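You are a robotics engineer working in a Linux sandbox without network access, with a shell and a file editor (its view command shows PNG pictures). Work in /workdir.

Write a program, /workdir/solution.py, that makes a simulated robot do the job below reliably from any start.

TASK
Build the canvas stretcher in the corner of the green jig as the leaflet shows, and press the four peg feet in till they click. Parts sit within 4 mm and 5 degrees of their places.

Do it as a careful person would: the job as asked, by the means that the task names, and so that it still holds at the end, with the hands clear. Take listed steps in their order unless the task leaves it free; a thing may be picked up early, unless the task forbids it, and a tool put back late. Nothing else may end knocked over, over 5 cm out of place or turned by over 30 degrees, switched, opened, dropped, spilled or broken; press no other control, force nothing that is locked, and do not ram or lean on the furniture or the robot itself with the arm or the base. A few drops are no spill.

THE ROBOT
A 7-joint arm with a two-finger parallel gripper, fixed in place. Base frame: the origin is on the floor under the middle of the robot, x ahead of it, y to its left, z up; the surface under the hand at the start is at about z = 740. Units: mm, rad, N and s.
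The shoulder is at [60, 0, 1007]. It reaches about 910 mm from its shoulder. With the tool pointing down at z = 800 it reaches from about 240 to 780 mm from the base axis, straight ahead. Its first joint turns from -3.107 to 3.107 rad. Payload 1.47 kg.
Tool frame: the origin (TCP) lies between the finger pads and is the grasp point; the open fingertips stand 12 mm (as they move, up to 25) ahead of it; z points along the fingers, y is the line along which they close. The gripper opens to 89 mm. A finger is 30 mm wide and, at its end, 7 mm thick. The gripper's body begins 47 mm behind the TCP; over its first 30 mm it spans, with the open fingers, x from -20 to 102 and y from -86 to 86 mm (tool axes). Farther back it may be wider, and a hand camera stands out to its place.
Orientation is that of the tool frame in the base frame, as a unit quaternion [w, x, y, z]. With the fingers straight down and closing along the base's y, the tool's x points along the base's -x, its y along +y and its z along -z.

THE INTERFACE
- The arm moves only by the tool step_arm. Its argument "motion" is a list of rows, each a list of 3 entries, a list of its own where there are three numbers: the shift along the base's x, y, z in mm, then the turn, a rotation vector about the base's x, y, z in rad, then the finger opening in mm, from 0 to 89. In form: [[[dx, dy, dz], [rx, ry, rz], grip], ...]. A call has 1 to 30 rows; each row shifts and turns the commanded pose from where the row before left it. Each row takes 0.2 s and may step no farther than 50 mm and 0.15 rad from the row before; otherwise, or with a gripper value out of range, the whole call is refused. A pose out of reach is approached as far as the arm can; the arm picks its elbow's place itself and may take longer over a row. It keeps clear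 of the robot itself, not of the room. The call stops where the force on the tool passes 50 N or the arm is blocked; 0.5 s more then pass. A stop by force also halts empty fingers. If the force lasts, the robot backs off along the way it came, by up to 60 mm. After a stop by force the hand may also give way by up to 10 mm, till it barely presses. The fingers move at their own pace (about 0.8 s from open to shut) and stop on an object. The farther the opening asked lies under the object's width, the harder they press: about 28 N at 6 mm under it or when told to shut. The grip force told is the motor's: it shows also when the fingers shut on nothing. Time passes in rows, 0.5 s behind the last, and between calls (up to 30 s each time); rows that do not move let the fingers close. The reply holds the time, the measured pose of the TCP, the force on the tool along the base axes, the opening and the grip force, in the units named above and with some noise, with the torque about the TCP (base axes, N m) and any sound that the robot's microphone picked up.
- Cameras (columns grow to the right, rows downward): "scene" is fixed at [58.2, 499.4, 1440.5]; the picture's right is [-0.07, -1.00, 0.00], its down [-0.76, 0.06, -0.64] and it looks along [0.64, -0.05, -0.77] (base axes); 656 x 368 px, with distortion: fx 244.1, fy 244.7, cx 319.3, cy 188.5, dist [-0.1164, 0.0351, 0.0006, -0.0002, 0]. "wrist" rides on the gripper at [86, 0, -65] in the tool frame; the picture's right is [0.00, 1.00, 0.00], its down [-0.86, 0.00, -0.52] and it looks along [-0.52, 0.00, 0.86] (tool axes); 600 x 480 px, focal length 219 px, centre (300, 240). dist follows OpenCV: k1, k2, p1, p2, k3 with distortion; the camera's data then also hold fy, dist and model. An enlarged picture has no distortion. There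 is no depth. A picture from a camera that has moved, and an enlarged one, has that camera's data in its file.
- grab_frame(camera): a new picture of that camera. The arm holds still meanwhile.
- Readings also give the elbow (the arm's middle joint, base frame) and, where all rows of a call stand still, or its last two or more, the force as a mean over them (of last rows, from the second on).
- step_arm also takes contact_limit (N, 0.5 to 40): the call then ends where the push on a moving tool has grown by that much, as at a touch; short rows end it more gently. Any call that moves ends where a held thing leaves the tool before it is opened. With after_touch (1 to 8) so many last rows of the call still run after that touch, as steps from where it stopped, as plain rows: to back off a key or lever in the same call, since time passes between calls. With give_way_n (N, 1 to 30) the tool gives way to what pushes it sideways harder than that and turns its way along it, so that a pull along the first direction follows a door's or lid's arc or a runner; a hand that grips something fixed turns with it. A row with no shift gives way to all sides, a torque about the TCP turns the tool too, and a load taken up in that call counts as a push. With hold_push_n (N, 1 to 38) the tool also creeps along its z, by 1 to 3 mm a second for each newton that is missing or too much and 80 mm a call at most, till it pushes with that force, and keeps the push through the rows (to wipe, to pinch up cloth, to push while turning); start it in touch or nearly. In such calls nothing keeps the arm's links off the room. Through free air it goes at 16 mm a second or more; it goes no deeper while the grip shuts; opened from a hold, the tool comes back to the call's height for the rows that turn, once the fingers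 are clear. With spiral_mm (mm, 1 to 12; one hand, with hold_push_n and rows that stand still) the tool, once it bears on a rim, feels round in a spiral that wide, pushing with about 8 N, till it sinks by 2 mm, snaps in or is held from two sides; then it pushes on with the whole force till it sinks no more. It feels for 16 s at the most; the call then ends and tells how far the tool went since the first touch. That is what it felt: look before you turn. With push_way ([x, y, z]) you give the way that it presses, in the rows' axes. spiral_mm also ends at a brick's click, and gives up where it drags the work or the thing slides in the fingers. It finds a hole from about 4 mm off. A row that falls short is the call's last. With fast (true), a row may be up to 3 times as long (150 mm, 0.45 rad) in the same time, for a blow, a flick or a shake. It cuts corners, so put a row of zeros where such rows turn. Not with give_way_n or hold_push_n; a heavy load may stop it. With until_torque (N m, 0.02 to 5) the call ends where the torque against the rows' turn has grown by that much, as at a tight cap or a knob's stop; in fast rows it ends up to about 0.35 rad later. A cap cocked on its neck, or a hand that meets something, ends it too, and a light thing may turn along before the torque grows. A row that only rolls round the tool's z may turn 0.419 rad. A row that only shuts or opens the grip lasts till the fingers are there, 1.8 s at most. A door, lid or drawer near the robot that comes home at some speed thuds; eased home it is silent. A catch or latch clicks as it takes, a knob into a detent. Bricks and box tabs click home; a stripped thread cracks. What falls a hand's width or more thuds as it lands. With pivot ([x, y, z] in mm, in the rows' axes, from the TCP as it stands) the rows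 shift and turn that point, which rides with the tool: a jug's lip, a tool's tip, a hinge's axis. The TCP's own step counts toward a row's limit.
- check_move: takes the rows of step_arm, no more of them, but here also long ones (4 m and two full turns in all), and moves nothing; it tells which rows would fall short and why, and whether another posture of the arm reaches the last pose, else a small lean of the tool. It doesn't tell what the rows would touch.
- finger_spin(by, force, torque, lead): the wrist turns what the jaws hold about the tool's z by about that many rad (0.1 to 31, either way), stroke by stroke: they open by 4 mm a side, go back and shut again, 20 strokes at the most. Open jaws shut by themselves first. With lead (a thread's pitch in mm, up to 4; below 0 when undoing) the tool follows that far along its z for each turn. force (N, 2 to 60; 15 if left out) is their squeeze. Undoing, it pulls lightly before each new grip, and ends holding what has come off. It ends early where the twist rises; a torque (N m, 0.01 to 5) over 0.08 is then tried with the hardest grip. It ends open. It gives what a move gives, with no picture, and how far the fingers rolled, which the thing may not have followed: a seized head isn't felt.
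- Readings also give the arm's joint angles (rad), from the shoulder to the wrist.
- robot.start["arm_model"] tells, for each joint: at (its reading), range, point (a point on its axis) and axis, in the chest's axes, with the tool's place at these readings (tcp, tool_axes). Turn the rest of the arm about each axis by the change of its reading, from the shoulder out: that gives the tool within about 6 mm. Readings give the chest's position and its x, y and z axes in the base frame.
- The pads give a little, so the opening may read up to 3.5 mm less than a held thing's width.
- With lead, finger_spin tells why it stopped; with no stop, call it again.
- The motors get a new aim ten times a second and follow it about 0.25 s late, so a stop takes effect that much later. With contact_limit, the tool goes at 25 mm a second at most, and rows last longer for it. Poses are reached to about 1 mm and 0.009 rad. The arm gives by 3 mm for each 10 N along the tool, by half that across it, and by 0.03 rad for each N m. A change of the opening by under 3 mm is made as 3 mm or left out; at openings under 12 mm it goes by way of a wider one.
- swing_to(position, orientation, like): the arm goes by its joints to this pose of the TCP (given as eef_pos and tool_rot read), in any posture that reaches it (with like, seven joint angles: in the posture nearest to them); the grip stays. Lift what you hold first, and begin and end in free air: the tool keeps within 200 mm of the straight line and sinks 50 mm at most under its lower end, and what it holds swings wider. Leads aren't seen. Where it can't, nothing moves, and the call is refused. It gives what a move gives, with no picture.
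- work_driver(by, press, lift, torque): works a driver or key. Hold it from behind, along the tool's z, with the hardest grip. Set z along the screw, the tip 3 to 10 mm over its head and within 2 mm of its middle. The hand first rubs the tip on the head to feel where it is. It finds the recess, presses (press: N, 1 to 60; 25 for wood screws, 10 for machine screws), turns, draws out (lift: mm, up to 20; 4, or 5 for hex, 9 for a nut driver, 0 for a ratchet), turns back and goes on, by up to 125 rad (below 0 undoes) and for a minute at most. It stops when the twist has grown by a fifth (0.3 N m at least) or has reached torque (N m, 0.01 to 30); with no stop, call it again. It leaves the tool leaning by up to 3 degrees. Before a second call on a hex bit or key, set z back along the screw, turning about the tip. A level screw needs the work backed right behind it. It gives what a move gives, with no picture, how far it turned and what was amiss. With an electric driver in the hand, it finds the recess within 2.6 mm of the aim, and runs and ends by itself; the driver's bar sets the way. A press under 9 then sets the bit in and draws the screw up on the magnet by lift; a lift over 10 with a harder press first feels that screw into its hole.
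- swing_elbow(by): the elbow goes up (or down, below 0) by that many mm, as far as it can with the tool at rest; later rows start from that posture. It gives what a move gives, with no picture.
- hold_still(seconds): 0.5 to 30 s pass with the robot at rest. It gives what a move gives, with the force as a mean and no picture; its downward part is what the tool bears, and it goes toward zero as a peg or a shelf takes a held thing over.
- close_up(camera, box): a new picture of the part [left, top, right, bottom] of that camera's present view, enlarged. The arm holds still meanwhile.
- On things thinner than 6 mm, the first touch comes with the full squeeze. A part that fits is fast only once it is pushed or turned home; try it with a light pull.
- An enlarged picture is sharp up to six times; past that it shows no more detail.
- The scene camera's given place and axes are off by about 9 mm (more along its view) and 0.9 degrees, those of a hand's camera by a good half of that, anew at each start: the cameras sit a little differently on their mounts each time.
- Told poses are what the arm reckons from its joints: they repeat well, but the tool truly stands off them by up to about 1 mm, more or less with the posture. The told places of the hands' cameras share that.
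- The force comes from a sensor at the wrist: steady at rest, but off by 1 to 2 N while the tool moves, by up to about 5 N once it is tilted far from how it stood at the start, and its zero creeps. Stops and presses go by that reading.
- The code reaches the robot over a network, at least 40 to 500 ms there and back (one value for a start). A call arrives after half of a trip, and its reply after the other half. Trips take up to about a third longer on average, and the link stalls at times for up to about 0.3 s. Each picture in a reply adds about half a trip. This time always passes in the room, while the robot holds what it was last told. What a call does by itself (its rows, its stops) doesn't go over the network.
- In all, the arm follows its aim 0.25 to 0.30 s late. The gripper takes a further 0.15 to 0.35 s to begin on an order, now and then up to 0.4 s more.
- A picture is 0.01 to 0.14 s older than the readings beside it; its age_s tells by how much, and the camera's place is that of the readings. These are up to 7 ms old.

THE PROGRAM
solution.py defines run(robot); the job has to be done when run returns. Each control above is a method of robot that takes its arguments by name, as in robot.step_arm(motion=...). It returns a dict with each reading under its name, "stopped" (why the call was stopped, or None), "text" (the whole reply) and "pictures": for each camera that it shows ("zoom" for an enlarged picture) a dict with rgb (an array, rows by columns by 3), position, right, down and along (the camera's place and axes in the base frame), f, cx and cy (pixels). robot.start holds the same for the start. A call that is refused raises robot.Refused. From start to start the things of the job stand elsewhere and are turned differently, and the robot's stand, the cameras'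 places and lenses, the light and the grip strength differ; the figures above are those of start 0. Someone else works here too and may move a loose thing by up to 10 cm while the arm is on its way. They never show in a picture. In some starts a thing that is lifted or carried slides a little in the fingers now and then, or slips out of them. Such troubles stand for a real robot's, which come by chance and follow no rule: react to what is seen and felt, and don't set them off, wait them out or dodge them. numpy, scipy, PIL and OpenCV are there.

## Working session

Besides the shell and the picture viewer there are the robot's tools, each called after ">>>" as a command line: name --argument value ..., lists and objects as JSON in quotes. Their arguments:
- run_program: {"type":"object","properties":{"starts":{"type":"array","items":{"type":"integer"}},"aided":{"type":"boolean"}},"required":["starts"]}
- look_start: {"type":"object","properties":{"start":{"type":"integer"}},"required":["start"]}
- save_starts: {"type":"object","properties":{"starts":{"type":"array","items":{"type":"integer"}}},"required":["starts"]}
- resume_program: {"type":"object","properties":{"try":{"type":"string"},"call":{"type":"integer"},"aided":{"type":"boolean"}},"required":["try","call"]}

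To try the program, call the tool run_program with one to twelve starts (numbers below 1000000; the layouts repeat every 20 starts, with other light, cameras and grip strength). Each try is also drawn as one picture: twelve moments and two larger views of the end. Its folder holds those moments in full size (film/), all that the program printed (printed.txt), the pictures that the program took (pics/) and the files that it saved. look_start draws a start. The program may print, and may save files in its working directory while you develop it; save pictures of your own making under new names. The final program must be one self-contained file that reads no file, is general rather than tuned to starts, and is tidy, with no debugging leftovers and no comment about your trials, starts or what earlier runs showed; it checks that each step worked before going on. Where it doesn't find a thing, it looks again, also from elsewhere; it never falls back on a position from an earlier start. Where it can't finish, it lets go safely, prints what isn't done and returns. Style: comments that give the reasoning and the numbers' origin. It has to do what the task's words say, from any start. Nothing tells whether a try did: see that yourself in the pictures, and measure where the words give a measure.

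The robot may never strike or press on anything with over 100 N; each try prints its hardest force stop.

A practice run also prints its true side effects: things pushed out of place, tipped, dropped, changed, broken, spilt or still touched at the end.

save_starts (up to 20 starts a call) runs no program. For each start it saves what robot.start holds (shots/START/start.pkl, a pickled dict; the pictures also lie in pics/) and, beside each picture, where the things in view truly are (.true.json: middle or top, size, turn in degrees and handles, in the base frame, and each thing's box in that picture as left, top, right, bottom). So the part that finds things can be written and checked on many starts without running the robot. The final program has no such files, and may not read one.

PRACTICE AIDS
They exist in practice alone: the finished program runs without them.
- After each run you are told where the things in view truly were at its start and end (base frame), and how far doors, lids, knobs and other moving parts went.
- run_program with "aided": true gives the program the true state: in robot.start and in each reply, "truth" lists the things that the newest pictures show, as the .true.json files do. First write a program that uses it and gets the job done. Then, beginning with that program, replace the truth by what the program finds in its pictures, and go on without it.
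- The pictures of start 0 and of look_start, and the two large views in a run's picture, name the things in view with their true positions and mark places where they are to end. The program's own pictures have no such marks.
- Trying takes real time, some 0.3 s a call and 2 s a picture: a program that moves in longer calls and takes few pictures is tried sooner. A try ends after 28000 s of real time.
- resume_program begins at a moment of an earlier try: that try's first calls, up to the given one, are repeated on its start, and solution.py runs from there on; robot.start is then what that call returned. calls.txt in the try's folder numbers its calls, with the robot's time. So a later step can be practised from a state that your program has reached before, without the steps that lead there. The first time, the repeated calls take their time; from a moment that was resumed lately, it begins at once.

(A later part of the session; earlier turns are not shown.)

>>> run_program --starts '[8]'

```text
start 8: the program ran to its end; ended at 5 s after 11 calls; force stops 0; side effects: none; picture: runs/003_start8/film.png
truly, at the start (base frame, mm): long bar middle [86.0, 591.0, 753.0], turned 48.0 degrees; long bar middle [295.0, 534.0, 755.0], turned 34.0 degrees; cross brace middle [202.0, 555.0, 755.0], turned -135.0 degrees; short bar middle [582.0, 209.0, 755.0], turned -135.0 degrees; short bar middle [624.0, 157.0, 755.0], turned -135.0 degrees; peg foot middle [691.0, 78.0, 751.0], turned -109.0 degrees; peg foot middle [533.0, 16.0, 749.0], turned -168.0 degrees; peg foot middle [807.0, 197.0, 749.0], turned -13.0 degrees; peg foot middle [756.0, 262.0, 749.0], turned 32.0 degrees; corner jig middle [421.0, 364.0, 754.0], turned -45.0 degrees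; short bar board middle [626.0, 159.0, 749.0], turned -45.0 degrees; long bar board middle [216.0, 569.0, 743.0], turned -45.0 degrees
truly, at the end (base frame, mm): long bar middle [86.0, 591.0, 753.0], turned 48.0 degrees; long bar middle [295.0, 534.0, 755.0], turned 34.0 degrees; cross brace middle [202.0, 555.0, 755.0], turned -135.0 degrees; short bar middle [582.0, 209.0, 755.0], turned -135.0 degrees; short bar middle [624.0, 157.0, 755.0], turned -135.0 degrees; peg foot middle [691.0, 78.0, 751.0], turned -109.0 degrees; peg foot middle [533.0, 16.0, 749.0], turned -168.0 degrees; peg foot middle [807.0, 197.0, 749.0], turned -13.0 degrees; peg foot middle [756.0, 262.0, 749.0], turned 32.0 degrees; corner jig middle [421.0, 364.0, 754.0], turned -45.0 degrees; short bar board middle [626.0, 159.0, 749.0], turned -45.0 degrees; long bar board middle [216.0, 569.0, 743.0], turned -45.0 degrees
   ]), 'down': array([-0.9011, -0.3327, -0.2781]), 'along': array([ 0.2609,  0.0963, -0.9606]), 'f': 1304.3, 'cx': 709.6, 'cy': 586.4, 'age_s': 0.12, 'rgb': (373, 656, 3)}
b {'position': array([ 223.3,  501.2, 1437.9]), 'right': array([ 0.3463, -0.9381,  0.    ]), 'down': array([-0.9011, -0.3327, -0.2781]), 'along': array([ 0.2609,  0.0963, -0.9606]), 'f': 1308.5, 'cx': 461.6, 'cy': 675.8, 'age_s': 0.112, 'rgb': (373, 656, 3)}
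b {'position': array([ 223.3,  501.2, 1437.9]), 'right': array([ 0.3463, -0.9381,  0.    ]), 'down': array([-0.9011, -0.3327, -0.2781]), 'along': array([ 0.2609,  0.0963, -0.9606]), 'f': 1297.3, 'cx': 279.1, 'cy': 739.9, 'age_s': 0.127, 'rgb': (373, 656, 3)}
b {'position': array([ 223.3,  501.2, 1437.9]), 'right': array([ 0.3463, -0.9381,  0.    ]), 'down': array([-0.9011, -0.3327, -0.2781]), 'along': array([ 0.2609,  0.0963, -0.9606]), 'f': 1272.7, 'cx': 101.2, 'cy': 754.9, 'age_s': 0.119, 'rgb': (373, 656, 3)}
b {'position': array([ 223.3,  501.2, 1437.9]), 'right': array([ 0.3463, -0.9381,  0.    ]), 'down': array([-0.9011, -0.3327, -0.2781]), 'along': array([ 0.2609,  0.0963, -0.9606]), 'f': 1557.8, 'cx': 643.5, 'cy': 365.2, 'age_s': 0.134, 'rgb': (373, 656, 3)}
b {'position': array([ 223.3,  501.2, 1437.9]), 'right': array([ 0.3463, -0.9381,  0.    ]), 'down': array([-0.9011, -0.3327, -0.2781]), 'along': array([ 0.2609,  0.0963, -0.9606]), 'f': 1567.8, 'cx': 404.5, 'cy': 417.9, 'age_s': 0.123, 'rgb': (373, 656, 3)}
b {'position': array([ 223.3,  501.2, 1437.9]), 'right': array([ 0.3463, -0.9381,  0.    ]), 'down': array([-0.9011, -0.3327, -0.2781]), 'along': array([ 0.2609,  0.0963, -0.9606]), 'f': 1551.7, 'cx': 191.2, 'cy': 495.4, 'age_s': 0.138, 'rgb': (373, 656, 3)}
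b {'position': array([ 223.3,  501.2, 1437.9]), 'right': array([ 0.3463, -0.9381,  0.    ]), 'down': array([-0.9011, -0.3327, -0.2781]), 'along': array([ 0.2609,  0.0963, -0.9606]), 'f': 1518.6, 'cx': 10.4, 'cy': 569.5, 'age_s': 0.106, 'rgb': (373, 656, 3)}
c {'position': array([ 223.3,  501.2, 1437.9]), 'right': array([ 0.3463, -0.9381,  0.    ]), 'down': array([-0.9011, -0.3327, -0.2781]), 'along': array([ 0.2609,  0.0963, -0.9606]), 'f': 792.1, 'cx': -197.1, 'cy': 254.7, 'age_s': 0.132, 'rgb': (373, 656, 3)}
c {'position': array([ 223.3,  501.2, 1437.9]), 'right': array([ 0.3463, -0.9381,  0.    ]), 'down': array([-0.9011, -0.3327, -0.2781]), 'along': array([ 0.2609,  0.0963, -0.9606]), 'f': 533.6, 'cx': 383.9, 'cy': 33.6, 'age_s': 0.133, 'rgb': (373, 656, 3)}
```

```bash
cd /workdir; ls runs/003_start8 runs/003_start8/pics; cat runs/003_start8/calls.txt; python3 -c "
import cv2,numpy as np,glob
f=sorted(glob.glob('runs/003_start8/pics/*zoom*.png'));print(f)
ims=[cv2.imread(x) for x in f[1:9]]
cv2.imwrite('tmp/a.png',np.vstack([np.hstack(ims[r*2:r*2+2]) for r in range(4)]))
"
```

```text
runs/003_start8:
calls.txt
film
film.png
pics
printed.txt
solution.py

runs/003_start8/pics:
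000_scene.json
000_scene.png
000_wrist.json
000_wrist.png
001_zoom.json
001_zoom.png
002_zoom.json
002_zoom.png
003_zoom.json
003_zoom.png
004_zoom.json
004_zoom.png
005_zoom.json
005_zoom.png
006_zoom.json
006_zoom.png
007_zoom.json
007_zoom.png
008_zoom.json
008_zoom.png
009_zoom.json
009_zoom.png
010_zoom.json
010_zoom.png
011_zoom.json
011_zoom.png
1 0.2 s close_up
2 0.7 s close_up
3 1.1 s close_up
4 1.6 s close_up
5 2.0 s close_up
6 2.5 s close_up
7 3.0 s close_up
8 3.4 s close_up
9 3.9 s close_up
10 4.3 s close_up
11 4.8 s close_up
['runs/003_start8/pics/001_zoom.png', 'runs/003_start8/pics/002_zoom.png', 'runs/003_start8/pics/003_zoom.png', 'runs/003_start8/pics/004_zoom.png', 'runs/003_start8/pics/005_zoom.png', 'runs/003_start8/pics/006_zoom.png', 'runs/003_start8/pics/007_zoom.png', 'runs/003_start8/pics/008_zoom.png', 'runs/003_start8/pics/009_zoom.png', 'runs/003_start8/pics/010_zoom.png', 'runs/003_start8/pics/011_zoom.png']
```

View /workdir/tmp/a.png

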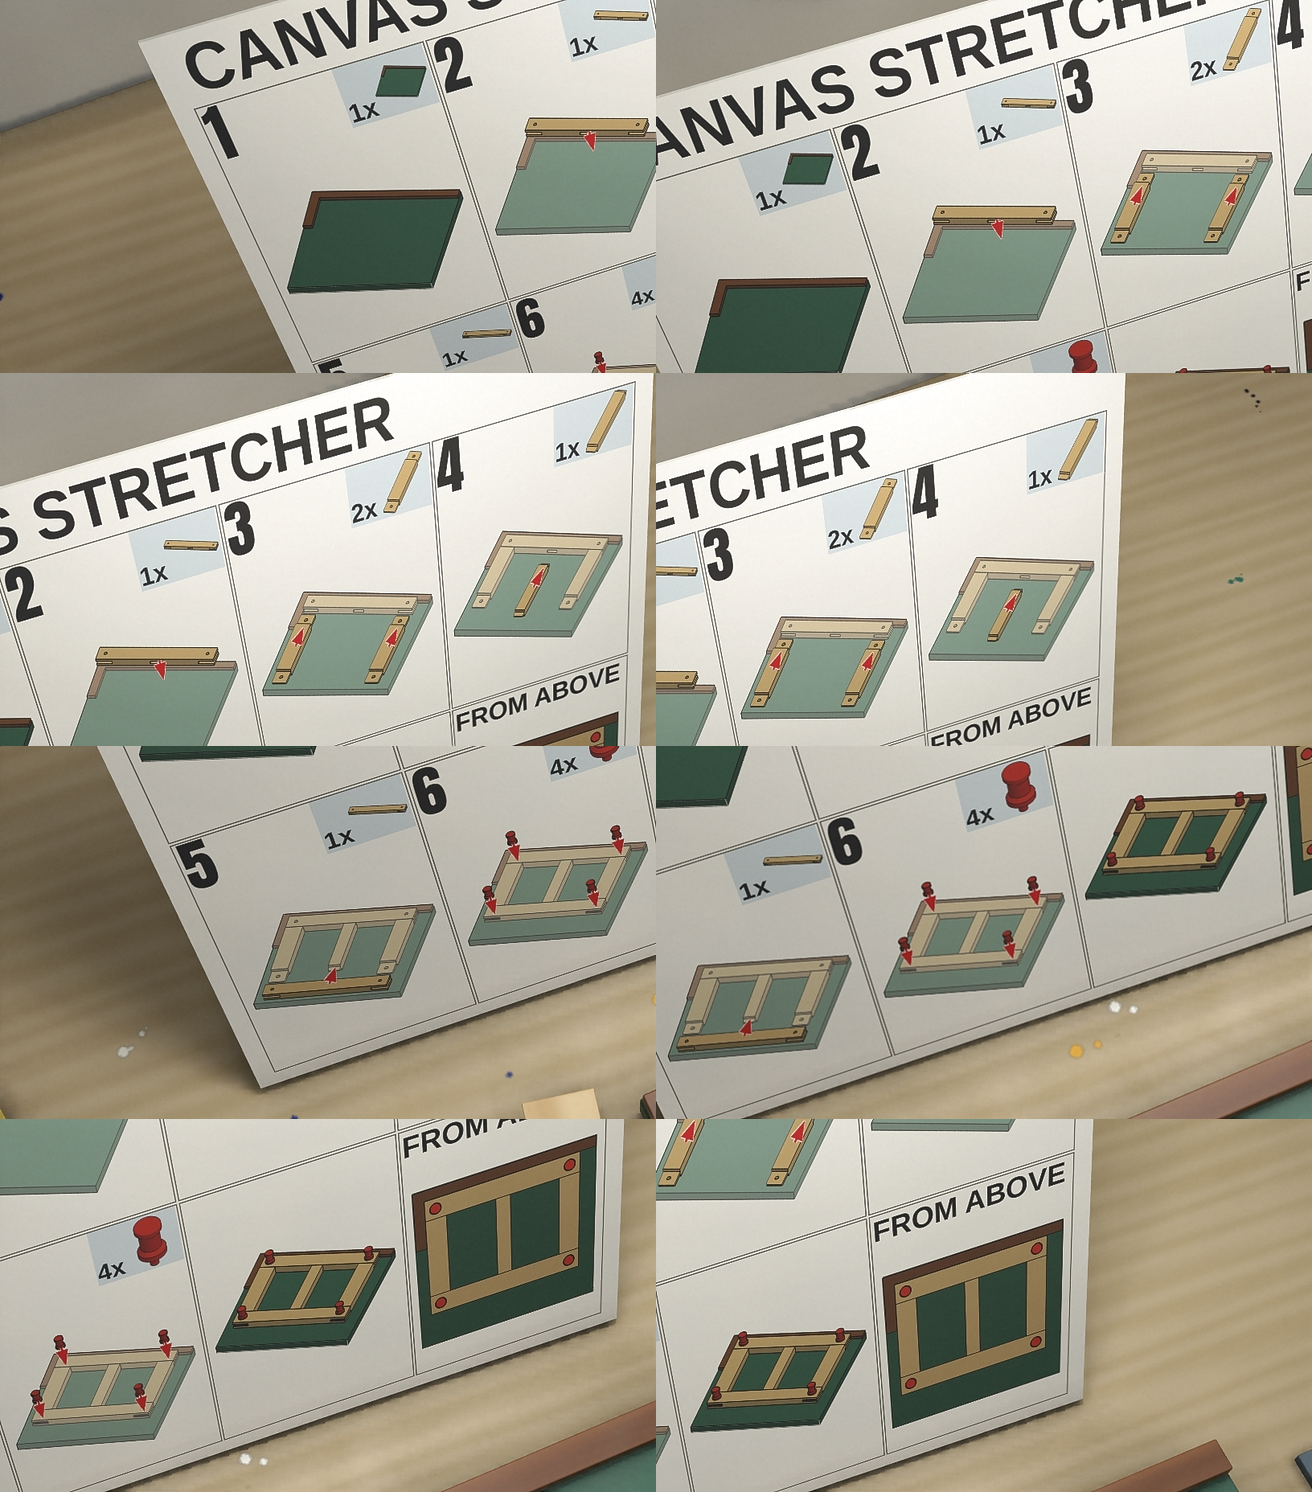

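View /workdir/runs/003_start8/film.png

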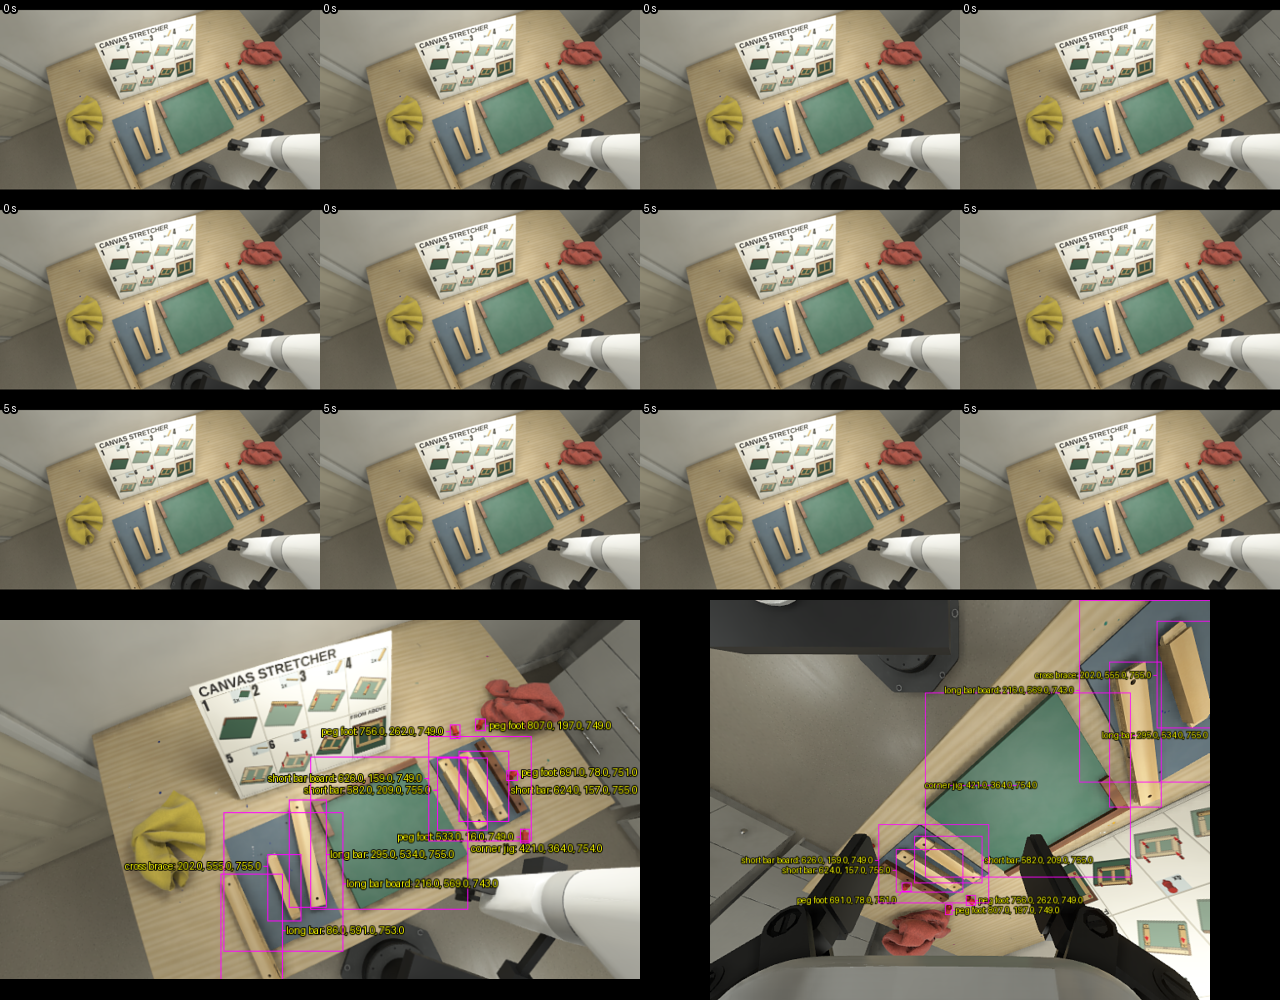

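```bash
cd /workdir; cat > solution.py <<'E'
import numpy as np, cv2
from scipy.spatial.transform import Rotation as Rot
def Rq(q): return Rot.from_quat([q[1],q[2],q[3],q[0]]).as_matrix()
def tool(yaw,tilt=0.0):
    # yaw: direction in which the camera looks (horizontal part); tilt leans fingers the same way
    D=np.array([[-1,0,0],[0,1,0],[0,0,-1.]])
    return Rot.from_euler('z',yaw).as_matrix()@Rot.from_euler('y',-tilt).as_matrix()@D
class A:
    def __init__(s,robot):
        s.r=robot; s.last=robot.start; s.g=89
    def move(s,p,R,g=None,**k):
        if g is not None: s.g=g
        p0=np.array(s.last['eef_pos']);R0=Rq(s.last['tool_rot'])
        d=np.array(p)-p0; w=Rot.from_matrix(R@R0.T).as_rotvec()
        n=int(max(1,np.ceil(np.linalg.norm(d)/45),np.ceil(np.linalg.norm(w)/.14)))
        s.last=s.r.step_arm(motion=[[list(d/n),list(w/n),s.g]]*n,**k)
        print(np.round(p,1),s.last['text'].replace('\n',' | '), list(s.last.keys()), list(s.last.get('pictures',{})))
    def look(s,target,yaw,tilt,dist,boxes):
        R=tool(yaw,tilt)
        al=R@np.array([-.517,0,.856]); 
        p=np.array(target)-al*dist-R@np.array([86,0,-65])
        s.move(p,R)
        s.r.grab_frame(camera='wrist')
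        for b in boxes: s.r.close_up(camera='wrist',box=b)
def run(robot):
    a=A(robot)
    J=np.array([421,364,0.]); u=np.array([1,-1,0])/2**.5; v=np.array([1,1,0])/2**.5
    P=lambda x,y,z: J+u*x+v*y+np.array([0,0,z])
    r=np.radians
    a.look(P(309,164,749),r(0),r(-20),170,[[250,200,350,280]])
    a.look(P(325,-166,749),r(0),r(-20),170,[[250,200,350,280]])
    a.look(P(300,0,755),r(-45),r(-20),230,[[150,120,450,360]])
    a.look(P(223,0,755),r(-45),r(20),220,[[150,120,450,360],[350,200,450,280]])
    a.move(P(0,-50,950),tool(r(45)))
    a.look(P(-100,100,755),r(45),r(-10),250,[[200,160,400,320]])
    a.look(P(-209,31,755),r(135),r(20),220,[[150,120,450,360],[250,200,350,280],[350,200,450,280]])
    a.look(P(-289,0,755),r(135),r(-20),230,[[150,120,450,360]])
E
```

```text
(no output)
```

>>> run_program --starts '[8]'

```text
start 8: the program ran to its end; ended at 30 s after 25 calls; force stops 0; side effects: none; picture: runs/004_start8/film.png
truly, at the start (base frame, mm): long bar middle [86.0, 591.0, 753.0], turned 48.0 degrees; long bar middle [295.0, 534.0, 755.0], turned 34.0 degrees; cross brace middle [202.0, 555.0, 755.0], turned -135.0 degrees; short bar middle [582.0, 209.0, 755.0], turned -135.0 degrees; short bar middle [624.0, 157.0, 755.0], turned -135.0 degrees; peg foot middle [691.0, 78.0, 751.0], turned -109.0 degrees; peg foot middle [533.0, 16.0, 749.0], turned -168.0 degrees; peg foot middle [807.0, 197.0, 749.0], turned -13.0 degrees; peg foot middle [756.0, 262.0, 749.0], turned 32.0 degrees; corner jig middle [421.0, 364.0, 754.0], turned -45.0 degrees; short bar board middle [626.0, 159.0, 749.0], turned -45.0 degrees; long bar board middle [216.0, 569.0, 743.0], turned -45.0 degrees
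truly, at the end (base frame, mm): long bar middle [86.0, 591.0, 753.0], turned 48.0 degrees; long bar middle [295.0, 534.0, 755.0], turned 34.0 degrees; cross brace middle [202.0, 555.0, 755.0], turned -135.0 degrees; short bar middle [582.0, 209.0, 755.0], turned -135.0 degrees; peg foot middle [807.0, 197.0, 749.0], turned -13.0 degrees; corner jig middle [421.0, 364.0, 754.0], turned -45.0 degrees; long bar board middle [216.0, 569.0, 743.0], turned -45.0 degrees; stretcher leaflet middle [569.0, 644.0, 873.0], turned -49.0 degrees; yellow towel middle [176.0, 864.0, 762.0], its own corners [[105.0, 855.0, 741.0], [138.0, 769.0, 768.0], [175.0, 768.0, 741.0], [319.0, 918.0, 743.0]], 28% lying open
est position', 'chest axes', 'pictures'] []
[409.2 493.6 909.2] time: 21.1 | eef_pos: [410.2, 494.0, 909.4] | tool_rot: [-0.081, -0.377, 0.922, -0.036] | wrist_force: [0.6, 0.4, 0.3] | wrist_torque: [-0.05, 0.06, -0.01] | width: 88.8 | grip_force: 0.1 | joint angles: [0.332, 0.988, 1.148, 1.176, -0.782, 1.618, -2.58] | elbow: [286.9, 129.1, 1149.9] | joints allow a turn about the tool's z of: [6.109, -0.524] | chest position: [0.0, 0.1, 1007.1] | chest axes: [[1.0, 0.0001, 0.0], [-0.0001, 1.0, 0.0001], [0.0, -0.0001, 1.0]] ['stopped', 'text', 'time', 'eef_pos', 'tool_rot', 'wrist_force', 'wrist_torque', 'width', 'grip_force', 'joint angles', 'elbow', "joints allow a turn about the tool's z of", 'chest position', 'chest axes', 'pictures'] []
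[343.4 485.4 861.4] time: 25.1 | eef_pos: [374.6, 489.9, 884.4] | tool_rot: [0.008, 0.71, -0.7, -0.071] | wrist_force: [0.0, 0.3, 0.1] | wrist_torque: [-0.04, 0.01, -0.01] | width: 88.8 | grip_force: 0.0 | joint angles: [0.084, 1.698, 1.991, 1.593, -1.587, 1.894, -3.063] | elbow: [347.9, 72.0, 991.1] | out of reach, approached as far as the arm can: row 7 (row 7: joint 7 at its end (1 is at the shoulder); short by 6.0 mm and 0.122 rad) | joints allow a turn about the tool's z of: [6.109, 0.0] | chest position: [0.0, 0.1, 1007.1] | chest axes: [[1.0, 0.0, 0.0], [0.0, 1.0, 0.0], [0.0, 0.0, 1.0]] ['stopped', 'text', 'time', 'eef_pos', 'tool_rot', 'wrist_force', 'wrist_torque', 'width', 'grip_force', 'joint angles', 'elbow', 'out of reach, approached as far as the arm can', "joints allow a turn about the tool's z of", 'chest position', 'chest axes', 'pictures'] []
[206.6 578.4 890.2] time: 28.8 | eef_pos: [365.5, 492.9, 885.3] | tool_rot: [0.008, 0.718, -0.693, -0.062] | wrist_force: [-0.1, 0.2, 0.1] | wrist_torque: [-0.03, -0.01, -0.02] | width: 88.8 | grip_force: 0.1 | joint angles: [0.098, 1.684, 1.981, 1.6, -1.581, 1.897, -3.06] | elbow: [346.9, 76.0, 995.0] | out of reach, approached as far as the arm can: row 1 (row 1: joint 7 at its end (1 is at the shoulder); short by 17.0 mm and 0.087 rad) | joints allow a turn about the tool's z of: [6.109, 0.0] | chest position: [0.0, 0.1, 1007.1] | chest axes: [[1.0, 0.0, 0.0], [0.0, 1.0, 0.0], [0.0, 0.0, 1.0]] ['stopped', 'text', 'time', 'eef_pos', 'tool_rot', 'wrist_force', 'wrist_torque', 'width', 'grip_force', 'joint angles', 'elbow', 'out of reach, approached as far as the arm can', "joints allow a turn about the tool's z of", 'chest position', 'chest axes', 'pictures'] []
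```

```bash
cd /workdir; cut -c1-420 runs/004_start8/printed.txt; cat > mont.py <<'E'
import sys,cv2,numpy as np
# usage: mont.py out cols scale files...
out,cols,sc=sys.argv[1],int(sys.argv[2]),float(sys.argv[3]); fs=sys.argv[4:]
ims=[cv2.imread(f) for f in fs]
ims=[cv2.resize(i,None,fx=sc,fy=sc,interpolation=cv2.INTER_AREA) for i in ims]
h=max(i.shape[0] for i in ims);w=max(i.shape[1] for i in ims)
rows=(len(ims)+cols-1)//cols
M=np.zeros((rows*h,cols*w,3),np.uint8)
for k,(i,f) in enumerate(zip(ims,fs)):
    cv2.putText(i,f.split('/')[-1][:-4],(4,14),0,.45,(255,0,255),1)
    M[k//cols*h:k//cols*h+i.shape[0],k%cols*w:k%cols*w+i.shape[1]]=i
cv2.imwrite(out,M)
E
ls runs/004_start8/pics/*.png; python3 mont.py tmp/a.png 3 1 $(ls runs/004_start8/pics/*.png | sed -n 3,14p)
```

```text
[781.2 261.5 825.3] time: 3.1 | eef_pos: [661.4, 251.9, 866.8] | tool_rot: [-0.131, -0.002, 0.991, 0.002] | wrist_force: [-0.3, 0.0, -0.4] | wrist_torque: [0.01, -0.03, -0.02] | width: 88.8 | grip_force: 0.0 | joint angles: [0.384, 1.227, -0.136, 0.375, 0.216, 1.791, -2.803] | elbow: [335.0, 103.0, 1057.1] | out of reach, approached as far as the arm can: row 10 (row 10: the arm is stretched; short by 41.0 mm and 0.0
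[559.2  16.8 825.3] time: 7.2 | eef_pos: [559.7, 18.5, 825.7] | tool_rot: [-0.173, 0.003, 0.985, -0.004] | wrist_force: [0.0, 0.2, 0.2] | wrist_torque: [-0.01, 0.0, -0.02] | width: 88.8 | grip_force: 0.0 | joint angles: [-0.087, 0.541, 0.147, 1.695, -0.066, 1.262, -3.053] | elbow: [254.9, -8.9, 1231.9] | joints allow a turn about the tool's z of: [6.283, 0.0] | chest position: [0.0, 0.1, 1007.1] | chest axes: [[1.0, 
[643.2 141.8 890.2] time: 11.0 | eef_pos: [642.7, 140.2, 890.0] | tool_rot: [-0.159, 0.375, 0.911, 0.07] | wrist_force: [-0.1, 0.2, 0.1] | wrist_torque: [-0.02, 0.0, -0.01] | width: 88.8 | grip_force: 0.1 | joint angles: [0.038, 0.689, 0.134, 1.285, 0.201, 1.381, -2.267] | elbow: [285.9, 15.9, 1200.0] | joints allow a turn about the tool's z of: [5.585, -0.873] | chest position: [0.0, 0.1, 1007.1] | chest axes: [[1.0
[530.4 254.6 861.4] time: 13.7 | eef_pos: [531.0, 253.3, 861.7] | tool_rot: [0.161, 0.38, 0.909, -0.066] | wrist_force: [0.3, -0.5, -0.1] | wrist_torque: [0.05, 0.01, 0.02] | width: 88.8 | grip_force: 0.0 | joint angles: [0.579, 0.307, 0.028, 2.0, -0.487, 0.831, -1.412] | elbow: [175.1, 77.0, 1269.8] | joints allow a turn about the tool's z of: [5.411, -1.745] | chest position: [0.0, -0.0, 1007.1] | chest axes: [[1.0
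[385.6 328.6 950. ] time: 19.5 | eef_pos: [384.2, 330.0, 950.5] | tool_rot: [0.0, -0.387, 0.922, -0.003] | wrist_force: [0.2, -0.2, 0.2] | wrist_torque: [0.01, 0.02, -0.01] | width: 88.8 | grip_force: 0.0 | joint angles: [-0.623, 0.759, 1.717, 2.039, -0.78, 1.337, -2.559] | elbow: [250.0, -72.0, 1225.1] | joints allow a turn about the tool's z of: [6.283, -0.698] | chest position: [0.0, 0.1, 1007.1] | chest axes: [[1
[409.2 493.6 909.2] time: 21.1 | eef_pos: [410.2, 494.0, 909.4] | tool_rot: [-0.081, -0.377, 0.922, -0.036] | wrist_force: [0.6, 0.4, 0.3] | wrist_torque: [-0.05, 0.06, -0.01] | width: 88.8 | grip_force: 0.1 | joint angles: [0.332, 0.988, 1.148, 1.176, -0.782, 1.618, -2.58] | elbow: [286.9, 129.1, 1149.9] | joints allow a turn about the tool's z of: [6.109, -0.524] | chest position: [0.0, 0.1, 1007.1] | chest axes: [
[343.4 485.4 861.4] time: 25.1 | eef_pos: [374.6, 489.9, 884.4] | tool_rot: [0.008, 0.71, -0.7, -0.071] | wrist_force: [0.0, 0.3, 0.1] | wrist_torque: [-0.04, 0.01, -0.01] | width: 88.8 | grip_force: 0.0 | joint angles: [0.084, 1.698, 1.991, 1.593, -1.587, 1.894, -3.063] | elbow: [347.9, 72.0, 991.1] | out of reach, approached as far as the arm can: row 7 (row 7: joint 7 at its end (1 is at the shoulder); short by 6.
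[206.6 578.4 890.2] time: 28.8 | eef_pos: [365.5, 492.9, 885.3] | tool_rot: [0.008, 0.718, -0.693, -0.062] | wrist_force: [-0.1, 0.2, 0.1] | wrist_torque: [-0.03, -0.01, -0.02] | width: 88.8 | grip_force: 0.1 | joint angles: [0.098, 1.684, 1.981, 1.6, -1.581, 1.897, -3.06] | elbow: [346.9, 76.0, 995.0] | out of reach, approached as far as the arm can: row 1 (row 1: joint 7 at its end (1 is at the shoulder); short by 
runs/004_start8/pics/000_scene.png
runs/004_start8/pics/000_wrist.png
runs/004_start8/pics/002_wrist.png
runs/004_start8/pics/003_zoom.png
runs/004_start8/pics/006_wrist.png
runs/004_start8/pics/007_zoom.png
runs/004_start8/pics/009_wrist.png
runs/004_start8/pics/010_zoom.png
runs/004_start8/pics/013_wrist.png
runs/004_start8/pics/014_zoom.png
runs/004_start8/pics/015_zoom.png
runs/004_start8/pics/019_wrist.png
runs/004_start8/pics/020_zoom.png
runs/004_start8/pics/023_wrist.png
runs/004_start8/pics/024_zoom.png
runs/004_start8/pics/025_zoom.png
runs/004_start8/pics/026_zoom.png
runs/004_start8/pics/028_wrist.png
runs/004_start8/pics/029_zoom.png
```

View /workdir/tmp/a.png

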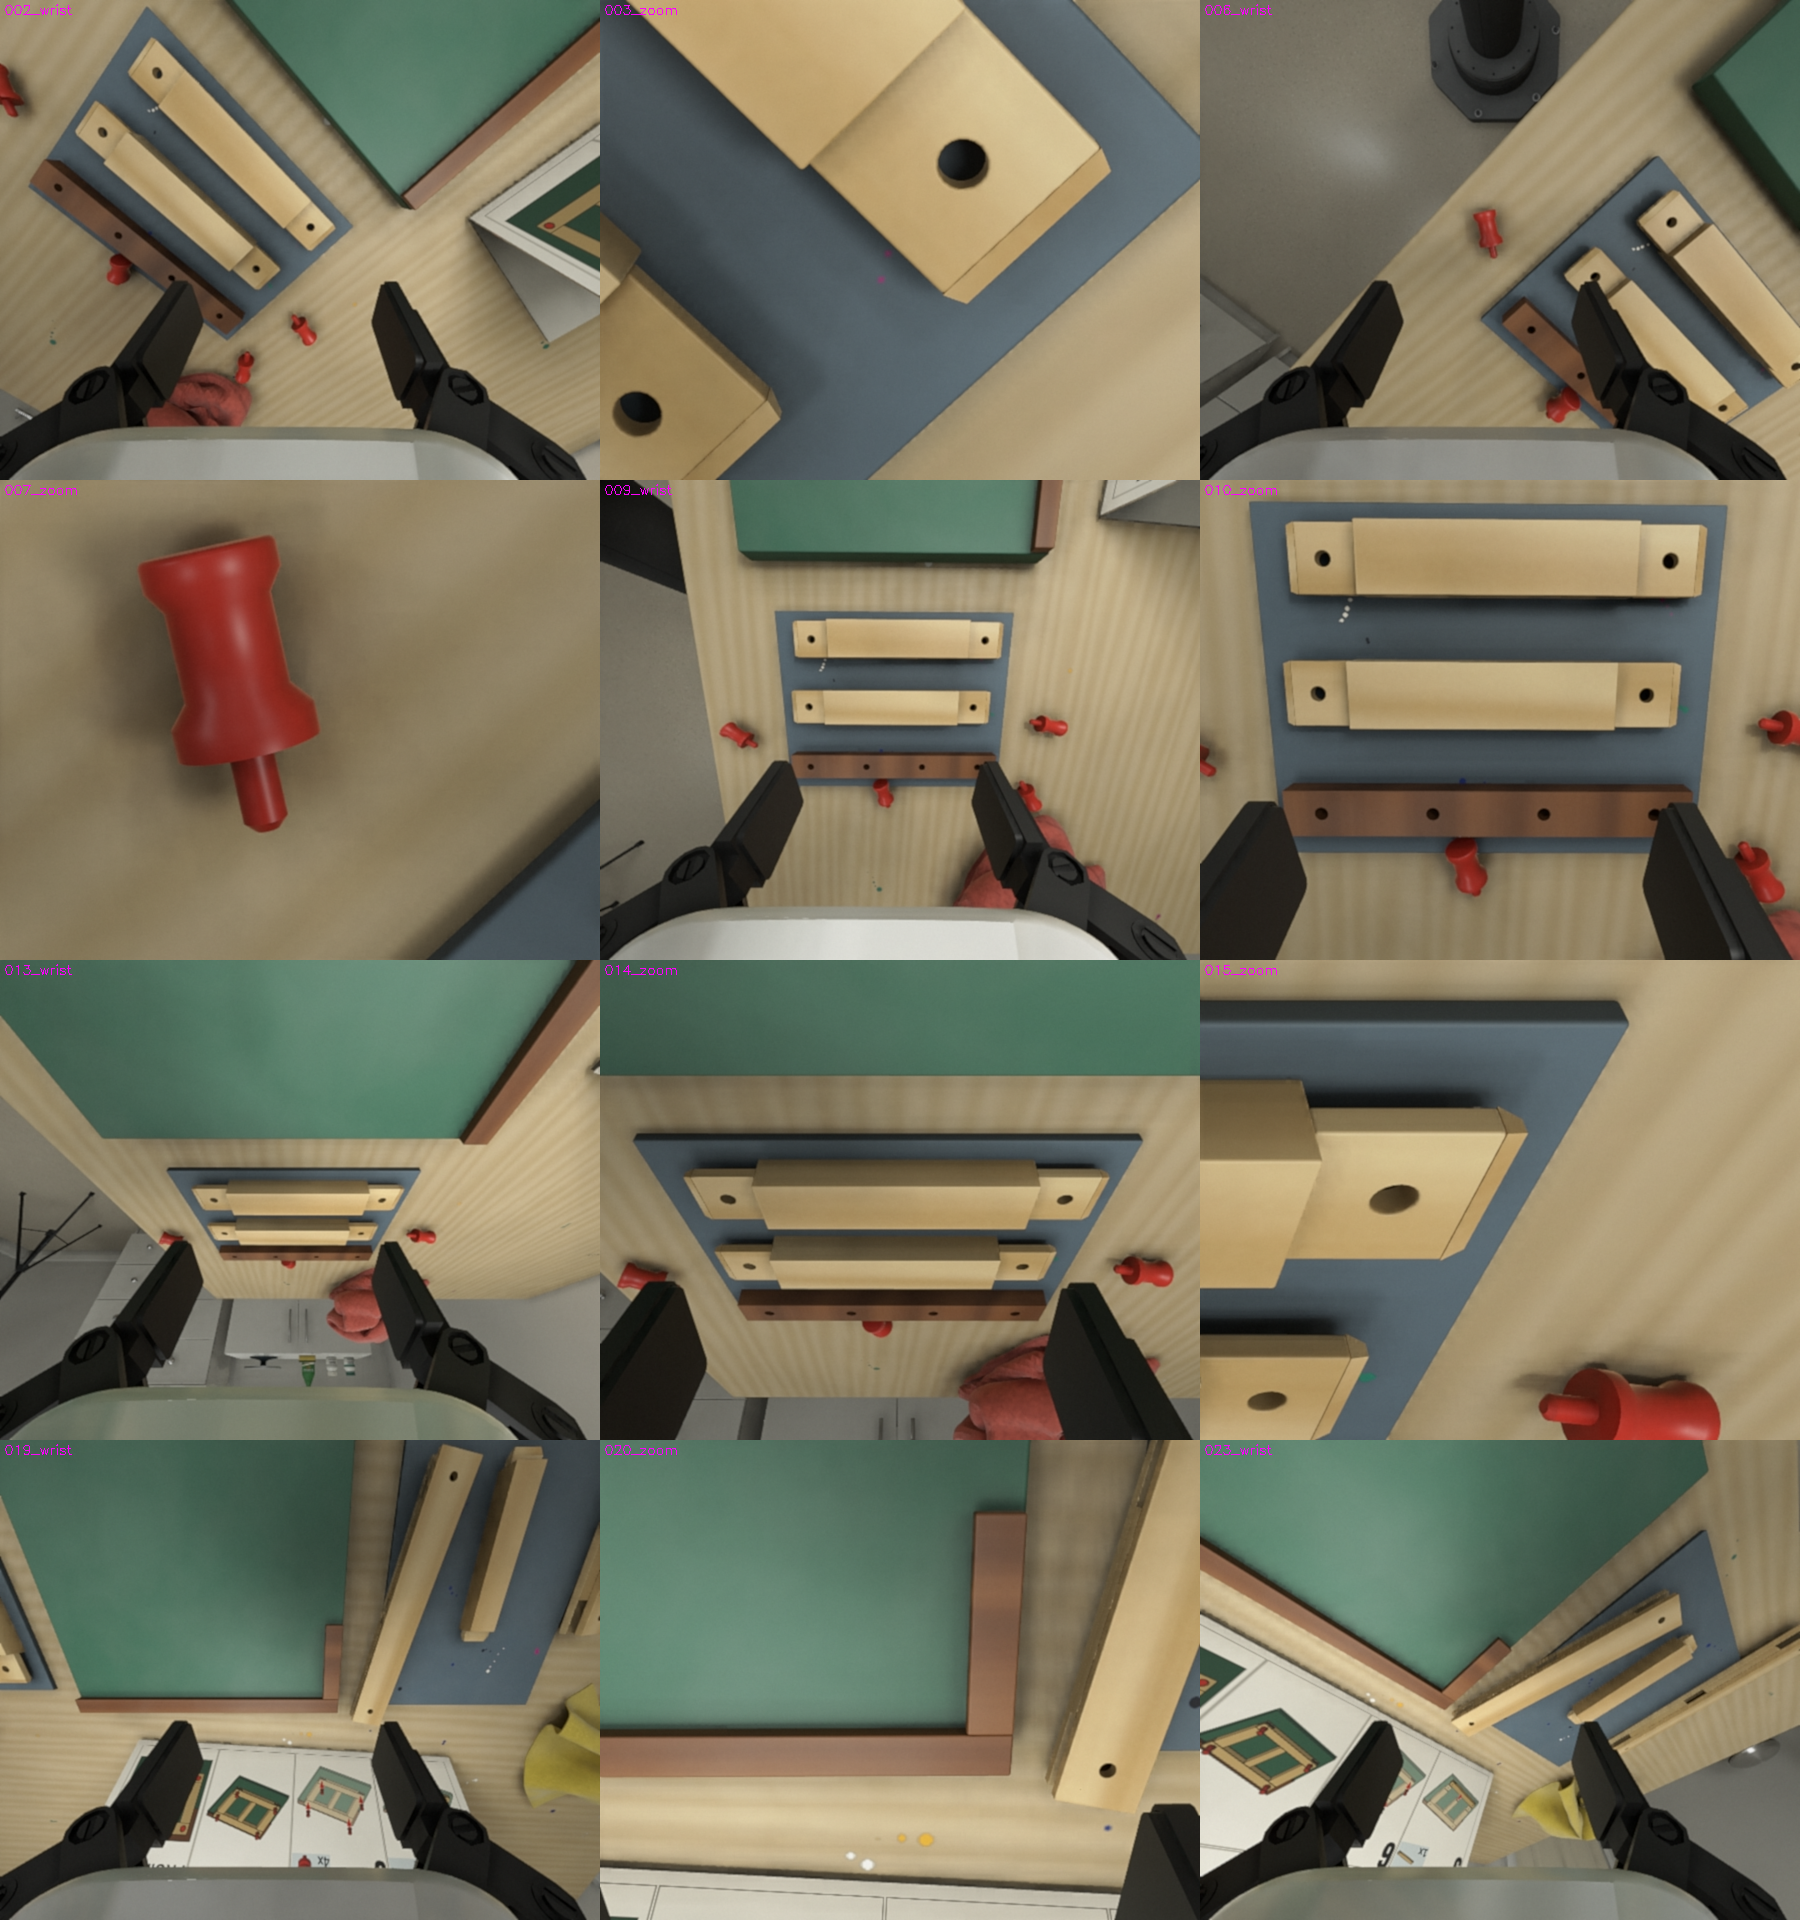

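```bash
cd /workdir; python3 -c "
import json,pickle,numpy as np
seen=set()
for i in range(20):
    d=pickle.load(open(f'shots/{i}/start.pkl','rb'))
    w=d['pictures']['wrist'];s=d['pictures']['scene']
    th={}
    for c in ['scene','wrist']:
        for t in json.load(open(f'shots/{i}/pics/000_{c}.true.json'))['things']:
            th[(t['name'],tuple(t.get('centre',[])))]=t
            if t['name'] not in seen: seen.add(t['name']); print(t)
    j=[t for t in th.values() if t['name']=='corner jig']
    print(i,w['f'],w.get('dist'),w['rgb'].shape,s['f'],s['position'],d['eef_pos'],np.round(d['joint angles'],1),d['arm_model']['point'][0],j[0]['centre'] if j else None, j[0]['yaw'] if j else None)
    if i>=15:
        print('    ',[(''.join(w[0] for w in t['name'].split()),[int(x) for x in t['centre']],t.get('yaw'),t.get('tilt')) for t in th.values()])
"; python3 -c "import cv2,scipy,numpy;print(cv2.__version__,scipy.__version__,numpy.__version__)"; python3 mont.py tmp/a.png 3 1 $(ls runs/004_start8/pics/*.png | sed -n 15,17p)
```

```text
{'name': 'long bar', 'centre': [172.0, 597.0, 755.0], 'size': [254.0, 34.0, 18.0], 'yaw': -131.0, 'tilt': 0, 'foot_top_z': [746.0, 764.0], 'box': [238, 291, 320, 369]}
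{'name': 'cross brace', 'centre': [207.0, 541.0, 755.0], 'size': [157.0, 24.0, 18.0], 'yaw': -131.0, 'tilt': 0, 'foot_top_z': [746.0, 764.0], 'box': [274, 291, 326, 335]}
{'name': 'short bar', 'centre': [582.0, 209.0, 755.0], 'size': [203.0, 34.0, 18.0], 'yaw': -135.0, 'tilt': 0, 'foot_top_z': [746.0, 764.0], 'box': [364, 178, 416, 213]}
{'name': 'peg foot', 'centre': [559.0, -9.0, 749.0], 'size': [19.0, 19.0, 38.0], 'yaw': 0.0, 'tilt': 91, 'foot_top_z': [739.0, 759.0], 'box': [443, 191, 451, 201]}
{'name': 'corner jig', 'centre': [421.0, 364.0, 754.0], 'size': [300.0, 280.0, 28.0], 'yaw': -45.0, 'tilt': 0, 'foot_top_z': [740.0, 768.0], 'box': [289, 185, 415, 305]}
{'name': 'short bar board', 'centre': [626.0, 159.0, 749.0], 'size': [190.0, 240.0, 19.0], 'yaw': -45.0, 'tilt': 0, 'foot_top_z': [740.0, 759.0], 'box': [359, 158, 437, 221]}
0 218.9 None (480, 600, 3) 244.1 [  58.2  499.4 1440.5] [376.4, 108.5, 1048.4] [ 1.2 -0.6 -0.6  2.3 -0.4  1.4 -2.4] [60.0, 0.0, 0.0] [421.0, 364.0, 754.0] -45.0
1 218.9 None (480, 600, 3) 262.9 [ 223.7  646.2 1438.6] [370.6, 127.4, 995.8] [ 1.2 -0.6 -0.6  2.4 -0.4  1.3 -2.4] [60.0, 0.0, 0.0] [350.0, 435.0, 754.0] -45.0
{'name': 'red painting t-shirt', 'centre': [873.0, 126.0, 775.0], 'corners': [[849.0, 28.0, 799.0], [940.0, 55.0, 771.0], [948.0, 225.0, 745.0], [813.0, 228.0, 743.0]], 'top_z': 843.0, 'own_corners': [[848.0, 66.0, 741.0], [851.0, 135.0, 741.0], [956.0, 193.0, 741.0], [918.0, 115.0, 741.0]], 'lies_open': 0.17, 'neck': [900.0, 121.0, 817.0], 'box': [179, 50, 225, 105]}
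2 218.9 None (480, 600, 3) 227.6 [ 221.4  646.  1438.2] [478.1, 132.4, 993.3] [ 1.8 -0.5 -1.2  2.1 -0.5  1.3 -2.4] [60.0, 0.0, 0.0] [385.0, 400.0, 754.0] -45.0
{'name': 'long bar board', 'centre': [72.0, 640.0, 743.0], 'size': [190.0, 280.0, 6.0], 'yaw': -46.0, 'tilt': 0, 'foot_top_z': [740.0, 746.0], 'box': [371, 189, 493, 320]}
{'name': 'stretcher leaflet', 'centre': [563.0, 574.0, 873.0], 'size': [420.0, 193.0, 265.0], 'yaw': -53.0, 'tilt': 0, 'foot_top_z': [740.0, 1005.0], 'box': [45, 341, 353, 390]}
3 218.9 None (480, 600, 3) 281.4 [ 394.7  644.9 1279.8] [208.6, 426.3, 1018.0] [ 1.2 -0.1  0.   2.   0.   1.2 -1.9] [60.0, 0.0, 0.0] [279.0, 435.0, 754.0] -45.0
4 218.9 None (480, 600, 3) 297.6 [  55.4  649.1 1438.7] [429.7, 316.0, 1063.5] [ 0.7  0.   0.   1.7 -0.   1.4 -2.4] [60.0, 0.0, 0.0] [385.0, 329.0, 754.0] -45.0
5 218.9 None (480, 600, 3) 260.6 [ 229.3  644.2 1283.7] [455.0, 101.1, 1020.8] [ 1.6 -0.6 -1.1  2.1 -0.6  1.4 -2.4] [60.0, 0.0, 0.0] [455.0, -40.0, 754.0] -90.0
6 218.9 None (480, 600, 3) 267.8 [ 406.1 -491.6 1442.9] [458.1, 274.2, 1003.8] [ 0.5  0.   0.1  1.9 -0.   1.2 -2.5] [60.0, 0.0, 0.0] [421.0, 364.0, 754.0] -45.0
7 218.9 None (480, 600, 3) 251.3 [  50.7 -641.  1281.2] [451.9, -101.5, 1020.0] [-1.7 -0.8  1.1  2.1  0.7  1.5  2.3] [60.0, 0.0, 0.0] [455.0, -90.0, 754.0] -90.0
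8 218.9 None (480, 600, 3) 297.4 [ 223.3  501.2 1437.9] [297.1, 225.5, 1000.0] [ 0.8 -0.5 -0.   2.4 -0.   1.2 -2.4] [60.0, 0.0, 0.0] [421.0, 364.0, 754.0] -45.0
{'name': 'yellow towel', 'centre': [585.0, 536.0, 762.0], 'corners': [[477.0, 543.0, 783.0], [576.0, 426.0, 763.0], [724.0, 474.0, 743.0], [599.0, 608.0, 760.0]], 'top_z': 803.0, 'own_corners': [[529.0, 581.0, 741.0], [491.0, 496.0, 768.0], [517.0, 469.0, 741.0], [724.0, 474.0, 743.0]], 'lies_open': 0.28, 'box': [242, 215, 307, 272]}
9 218.9 None (480, 600, 3) 251.6 [  59.6  645.  1283.5] [394.9, 241.3, 1043.5] [ 0.8 -0.2 -0.2  2.1 -0.   1.3 -2.5] [60.0, 0.0, 0.0] [405.0, 10.0, 754.0] -90.0
10 218.9 None (480, 600, 3) 223.5 [ 226.4  646.8 1279.6] [244.0, 354.0, 1026.1] [ 1.1 -0.3 -0.   2.1 -0.   1.3 -2. ] [60.0, 0.0, 0.0] [456.0, 400.0, 754.0] -45.0
11 218.9 None (480, 600, 3) 328.1 [ 224.9 -641.6 1282. ] [382.0, -261.3, 1074.6] [-0.6 -0.2 -0.   2.  -0.   1.4  2.5] [60.0, 0.0, 0.0] [405.0, 10.0, 754.0] -90.0
12 218.9 None (480, 600, 3) 223.5 [ 217.5  645.8 1278.4] [116.8, 393.8, 1031.1] [ 1.4 -0.3  0.   2.1  0.   1.3 -1.7] [60.0, 0.0, 0.0] [385.0, 329.0, 754.0] -45.0
13 218.9 None (480, 600, 3) 230.0 [ 220.7  645.6 1438.2] [452.3, 98.7, 995.1] [ 1.6 -0.7 -1.1  2.2 -0.6  1.4 -2.4] [60.0, 0.0, 0.0] [385.0, 400.0, 754.0] -45.0
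14 218.9 None (480, 600, 3) 329.6 [ 225.1  492.2 1281.5] [460.9, 40.1, 1023.9] [ 1.6 -0.8 -1.1  2.1 -0.7  1.5 -2.5] [60.0, 0.0, 0.0] [455.0, -40.0, 754.0] -90.0
15 218.9 None (480, 600, 3) 346.3 [ 219.9 -638.5 1284.8] [424.1, 71.4, 1015.9] [ 1.5 -0.8 -1.   2.2 -0.6  1.5 -2.4] [60.0, 0.0, 0.0] None None
     [('lb', [170, 685, 755], -135.0, 0), ('lb', [270, 583, 755], 48.0, 0), ('cb', [202, 626, 755], -135.0, 0), ('sb', [535, 280, 754], 48.0, 15), ('sb', [600, 244, 755], 36.0, 0), ('pf', [595, 49, 749], -68.0, 91), ('pf', [517, 103, 749], -108.0, 91), ('pf', [733, 187, 751], -75.0, 75), ('pf', [758, 336, 749], -64.0, 91), ('sbb', [626, 230, 749], -45.0, 0)]
16 218.9 None (480, 600, 3) 223.5 [  55.2  645.7 1279.4] [388.5, 326.6, 1066.4] [ 0.8 -0.1  0.   1.8  0.   1.4 -2.4] [60.0, 0.0, 0.0] [315.0, 400.0, 754.0] -45.0
     [('lb', [40, 668, 755], -134.0, 0), ('lb', [135, 581, 755], -134.0, 0), ('cb', [72, 609, 755], -134.0, 0), ('sb', [385, 181, 755], 49.0, 0), ('sb', [465, 153, 755], -126.0, 0), ('pf', [564, 51, 749], -94.0, 91), ('pf', [476, 41, 749], 91.0, 91), ('pf', [639, 287, 749], -158.0, 91), ('pf', [662, 202, 754], -96.0, 108), ('cj', [315, 400, 754], -45.0, 0), ('sl', [544, 563, 873], -46.0, 0), ('sbb', [520, 194, 749], -45.0, 0)]
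17 218.9 None (480, 600, 3) 329.2 [ 223.6  493.8 1439.7] [454.8, -84.2, 1039.2] [-1.7 -0.8  1.1  2.   0.7  1.5  2.3] [60.0, 0.0, 0.0] [455.0, 60.0, 754.0] -90.0
     [('lb', [441, 454, 755], 175.0, 0), ('lb', [477, 315, 755], -11.0, 0), ('cb', [416, 392, 755], 175.0, 0), ('sb', [459, -164, 755], -180.0, 0), ('sb', [452, -230, 755], -180.0, 0), ('pf', [339, -375, 749], 99.0, 91), ('pf', [307, -254, 749], 130.0, 91), ('pf', [466, -333, 751], -117.0, 75), ('pf', [609, -239, 749], -77.0, 91), ('cj', [455, 60, 754], -90.0, 0), ('sbb', [455, -230, 749], -90.0, 0), ('sl', [746, 28, 873], -86.0, 0)]
18 218.9 None (480, 600, 3) 275.8 [ 217.   644.6 1439. ] [441.1, 3.0, 984.2] [ 1.4 -0.8 -1.1  2.3 -0.7  1.4 -2.5] [60.0, 0.0, 0.0] None None
     [('lb', [135, 650, 755], -135.0, 0), ('lb', [228, 562, 755], -135.0, 0), ('cb', [166, 590, 755], -135.0, 0), ('sb', [547, 244, 755], -135.0, 0), ('sb', [588, 192, 755], -135.0, 0), ('pf', [486, 92, 749], -35.0, 91), ('pf', [652, 57, 749], 27.0, 91), ('pf', [685, 320, 749], 28.0, 91), ('pf', [691, 126, 749], -58.0, 91), ('sbb', [590, 194, 749], -45.0, 0)]
19 218.9 None (480, 600, 3) 285.3 [ 402.6  490.7 1281.8] [340.2, -347.9, 1073.7] [-0.9 -0.1 -0.   1.9  0.   1.4  2.2] [60.0, 0.0, 0.0] None None
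     [('lb', [428, 301, 755], 174.0, 0), ('lb', [418, 173, 755], 174.0, 0), ('cb', [401, 239, 755], 174.0, 0), ('sb', [459, -264, 755], 180.0, 0), ('sb', [452, -330, 755], 180.0, 0), ('pf', [295, -474, 749], 104.0, 91), ('pf', [292, -354, 749], 21.0, 91), ('pf', [512, -372, 755], 178.0, 91), ('pf', [622, -333, 749], -168.0, 91), ('sbb', [455, -330, 749], -90.0, 0)]
4.12.0 1.16.1 2.3.5
```

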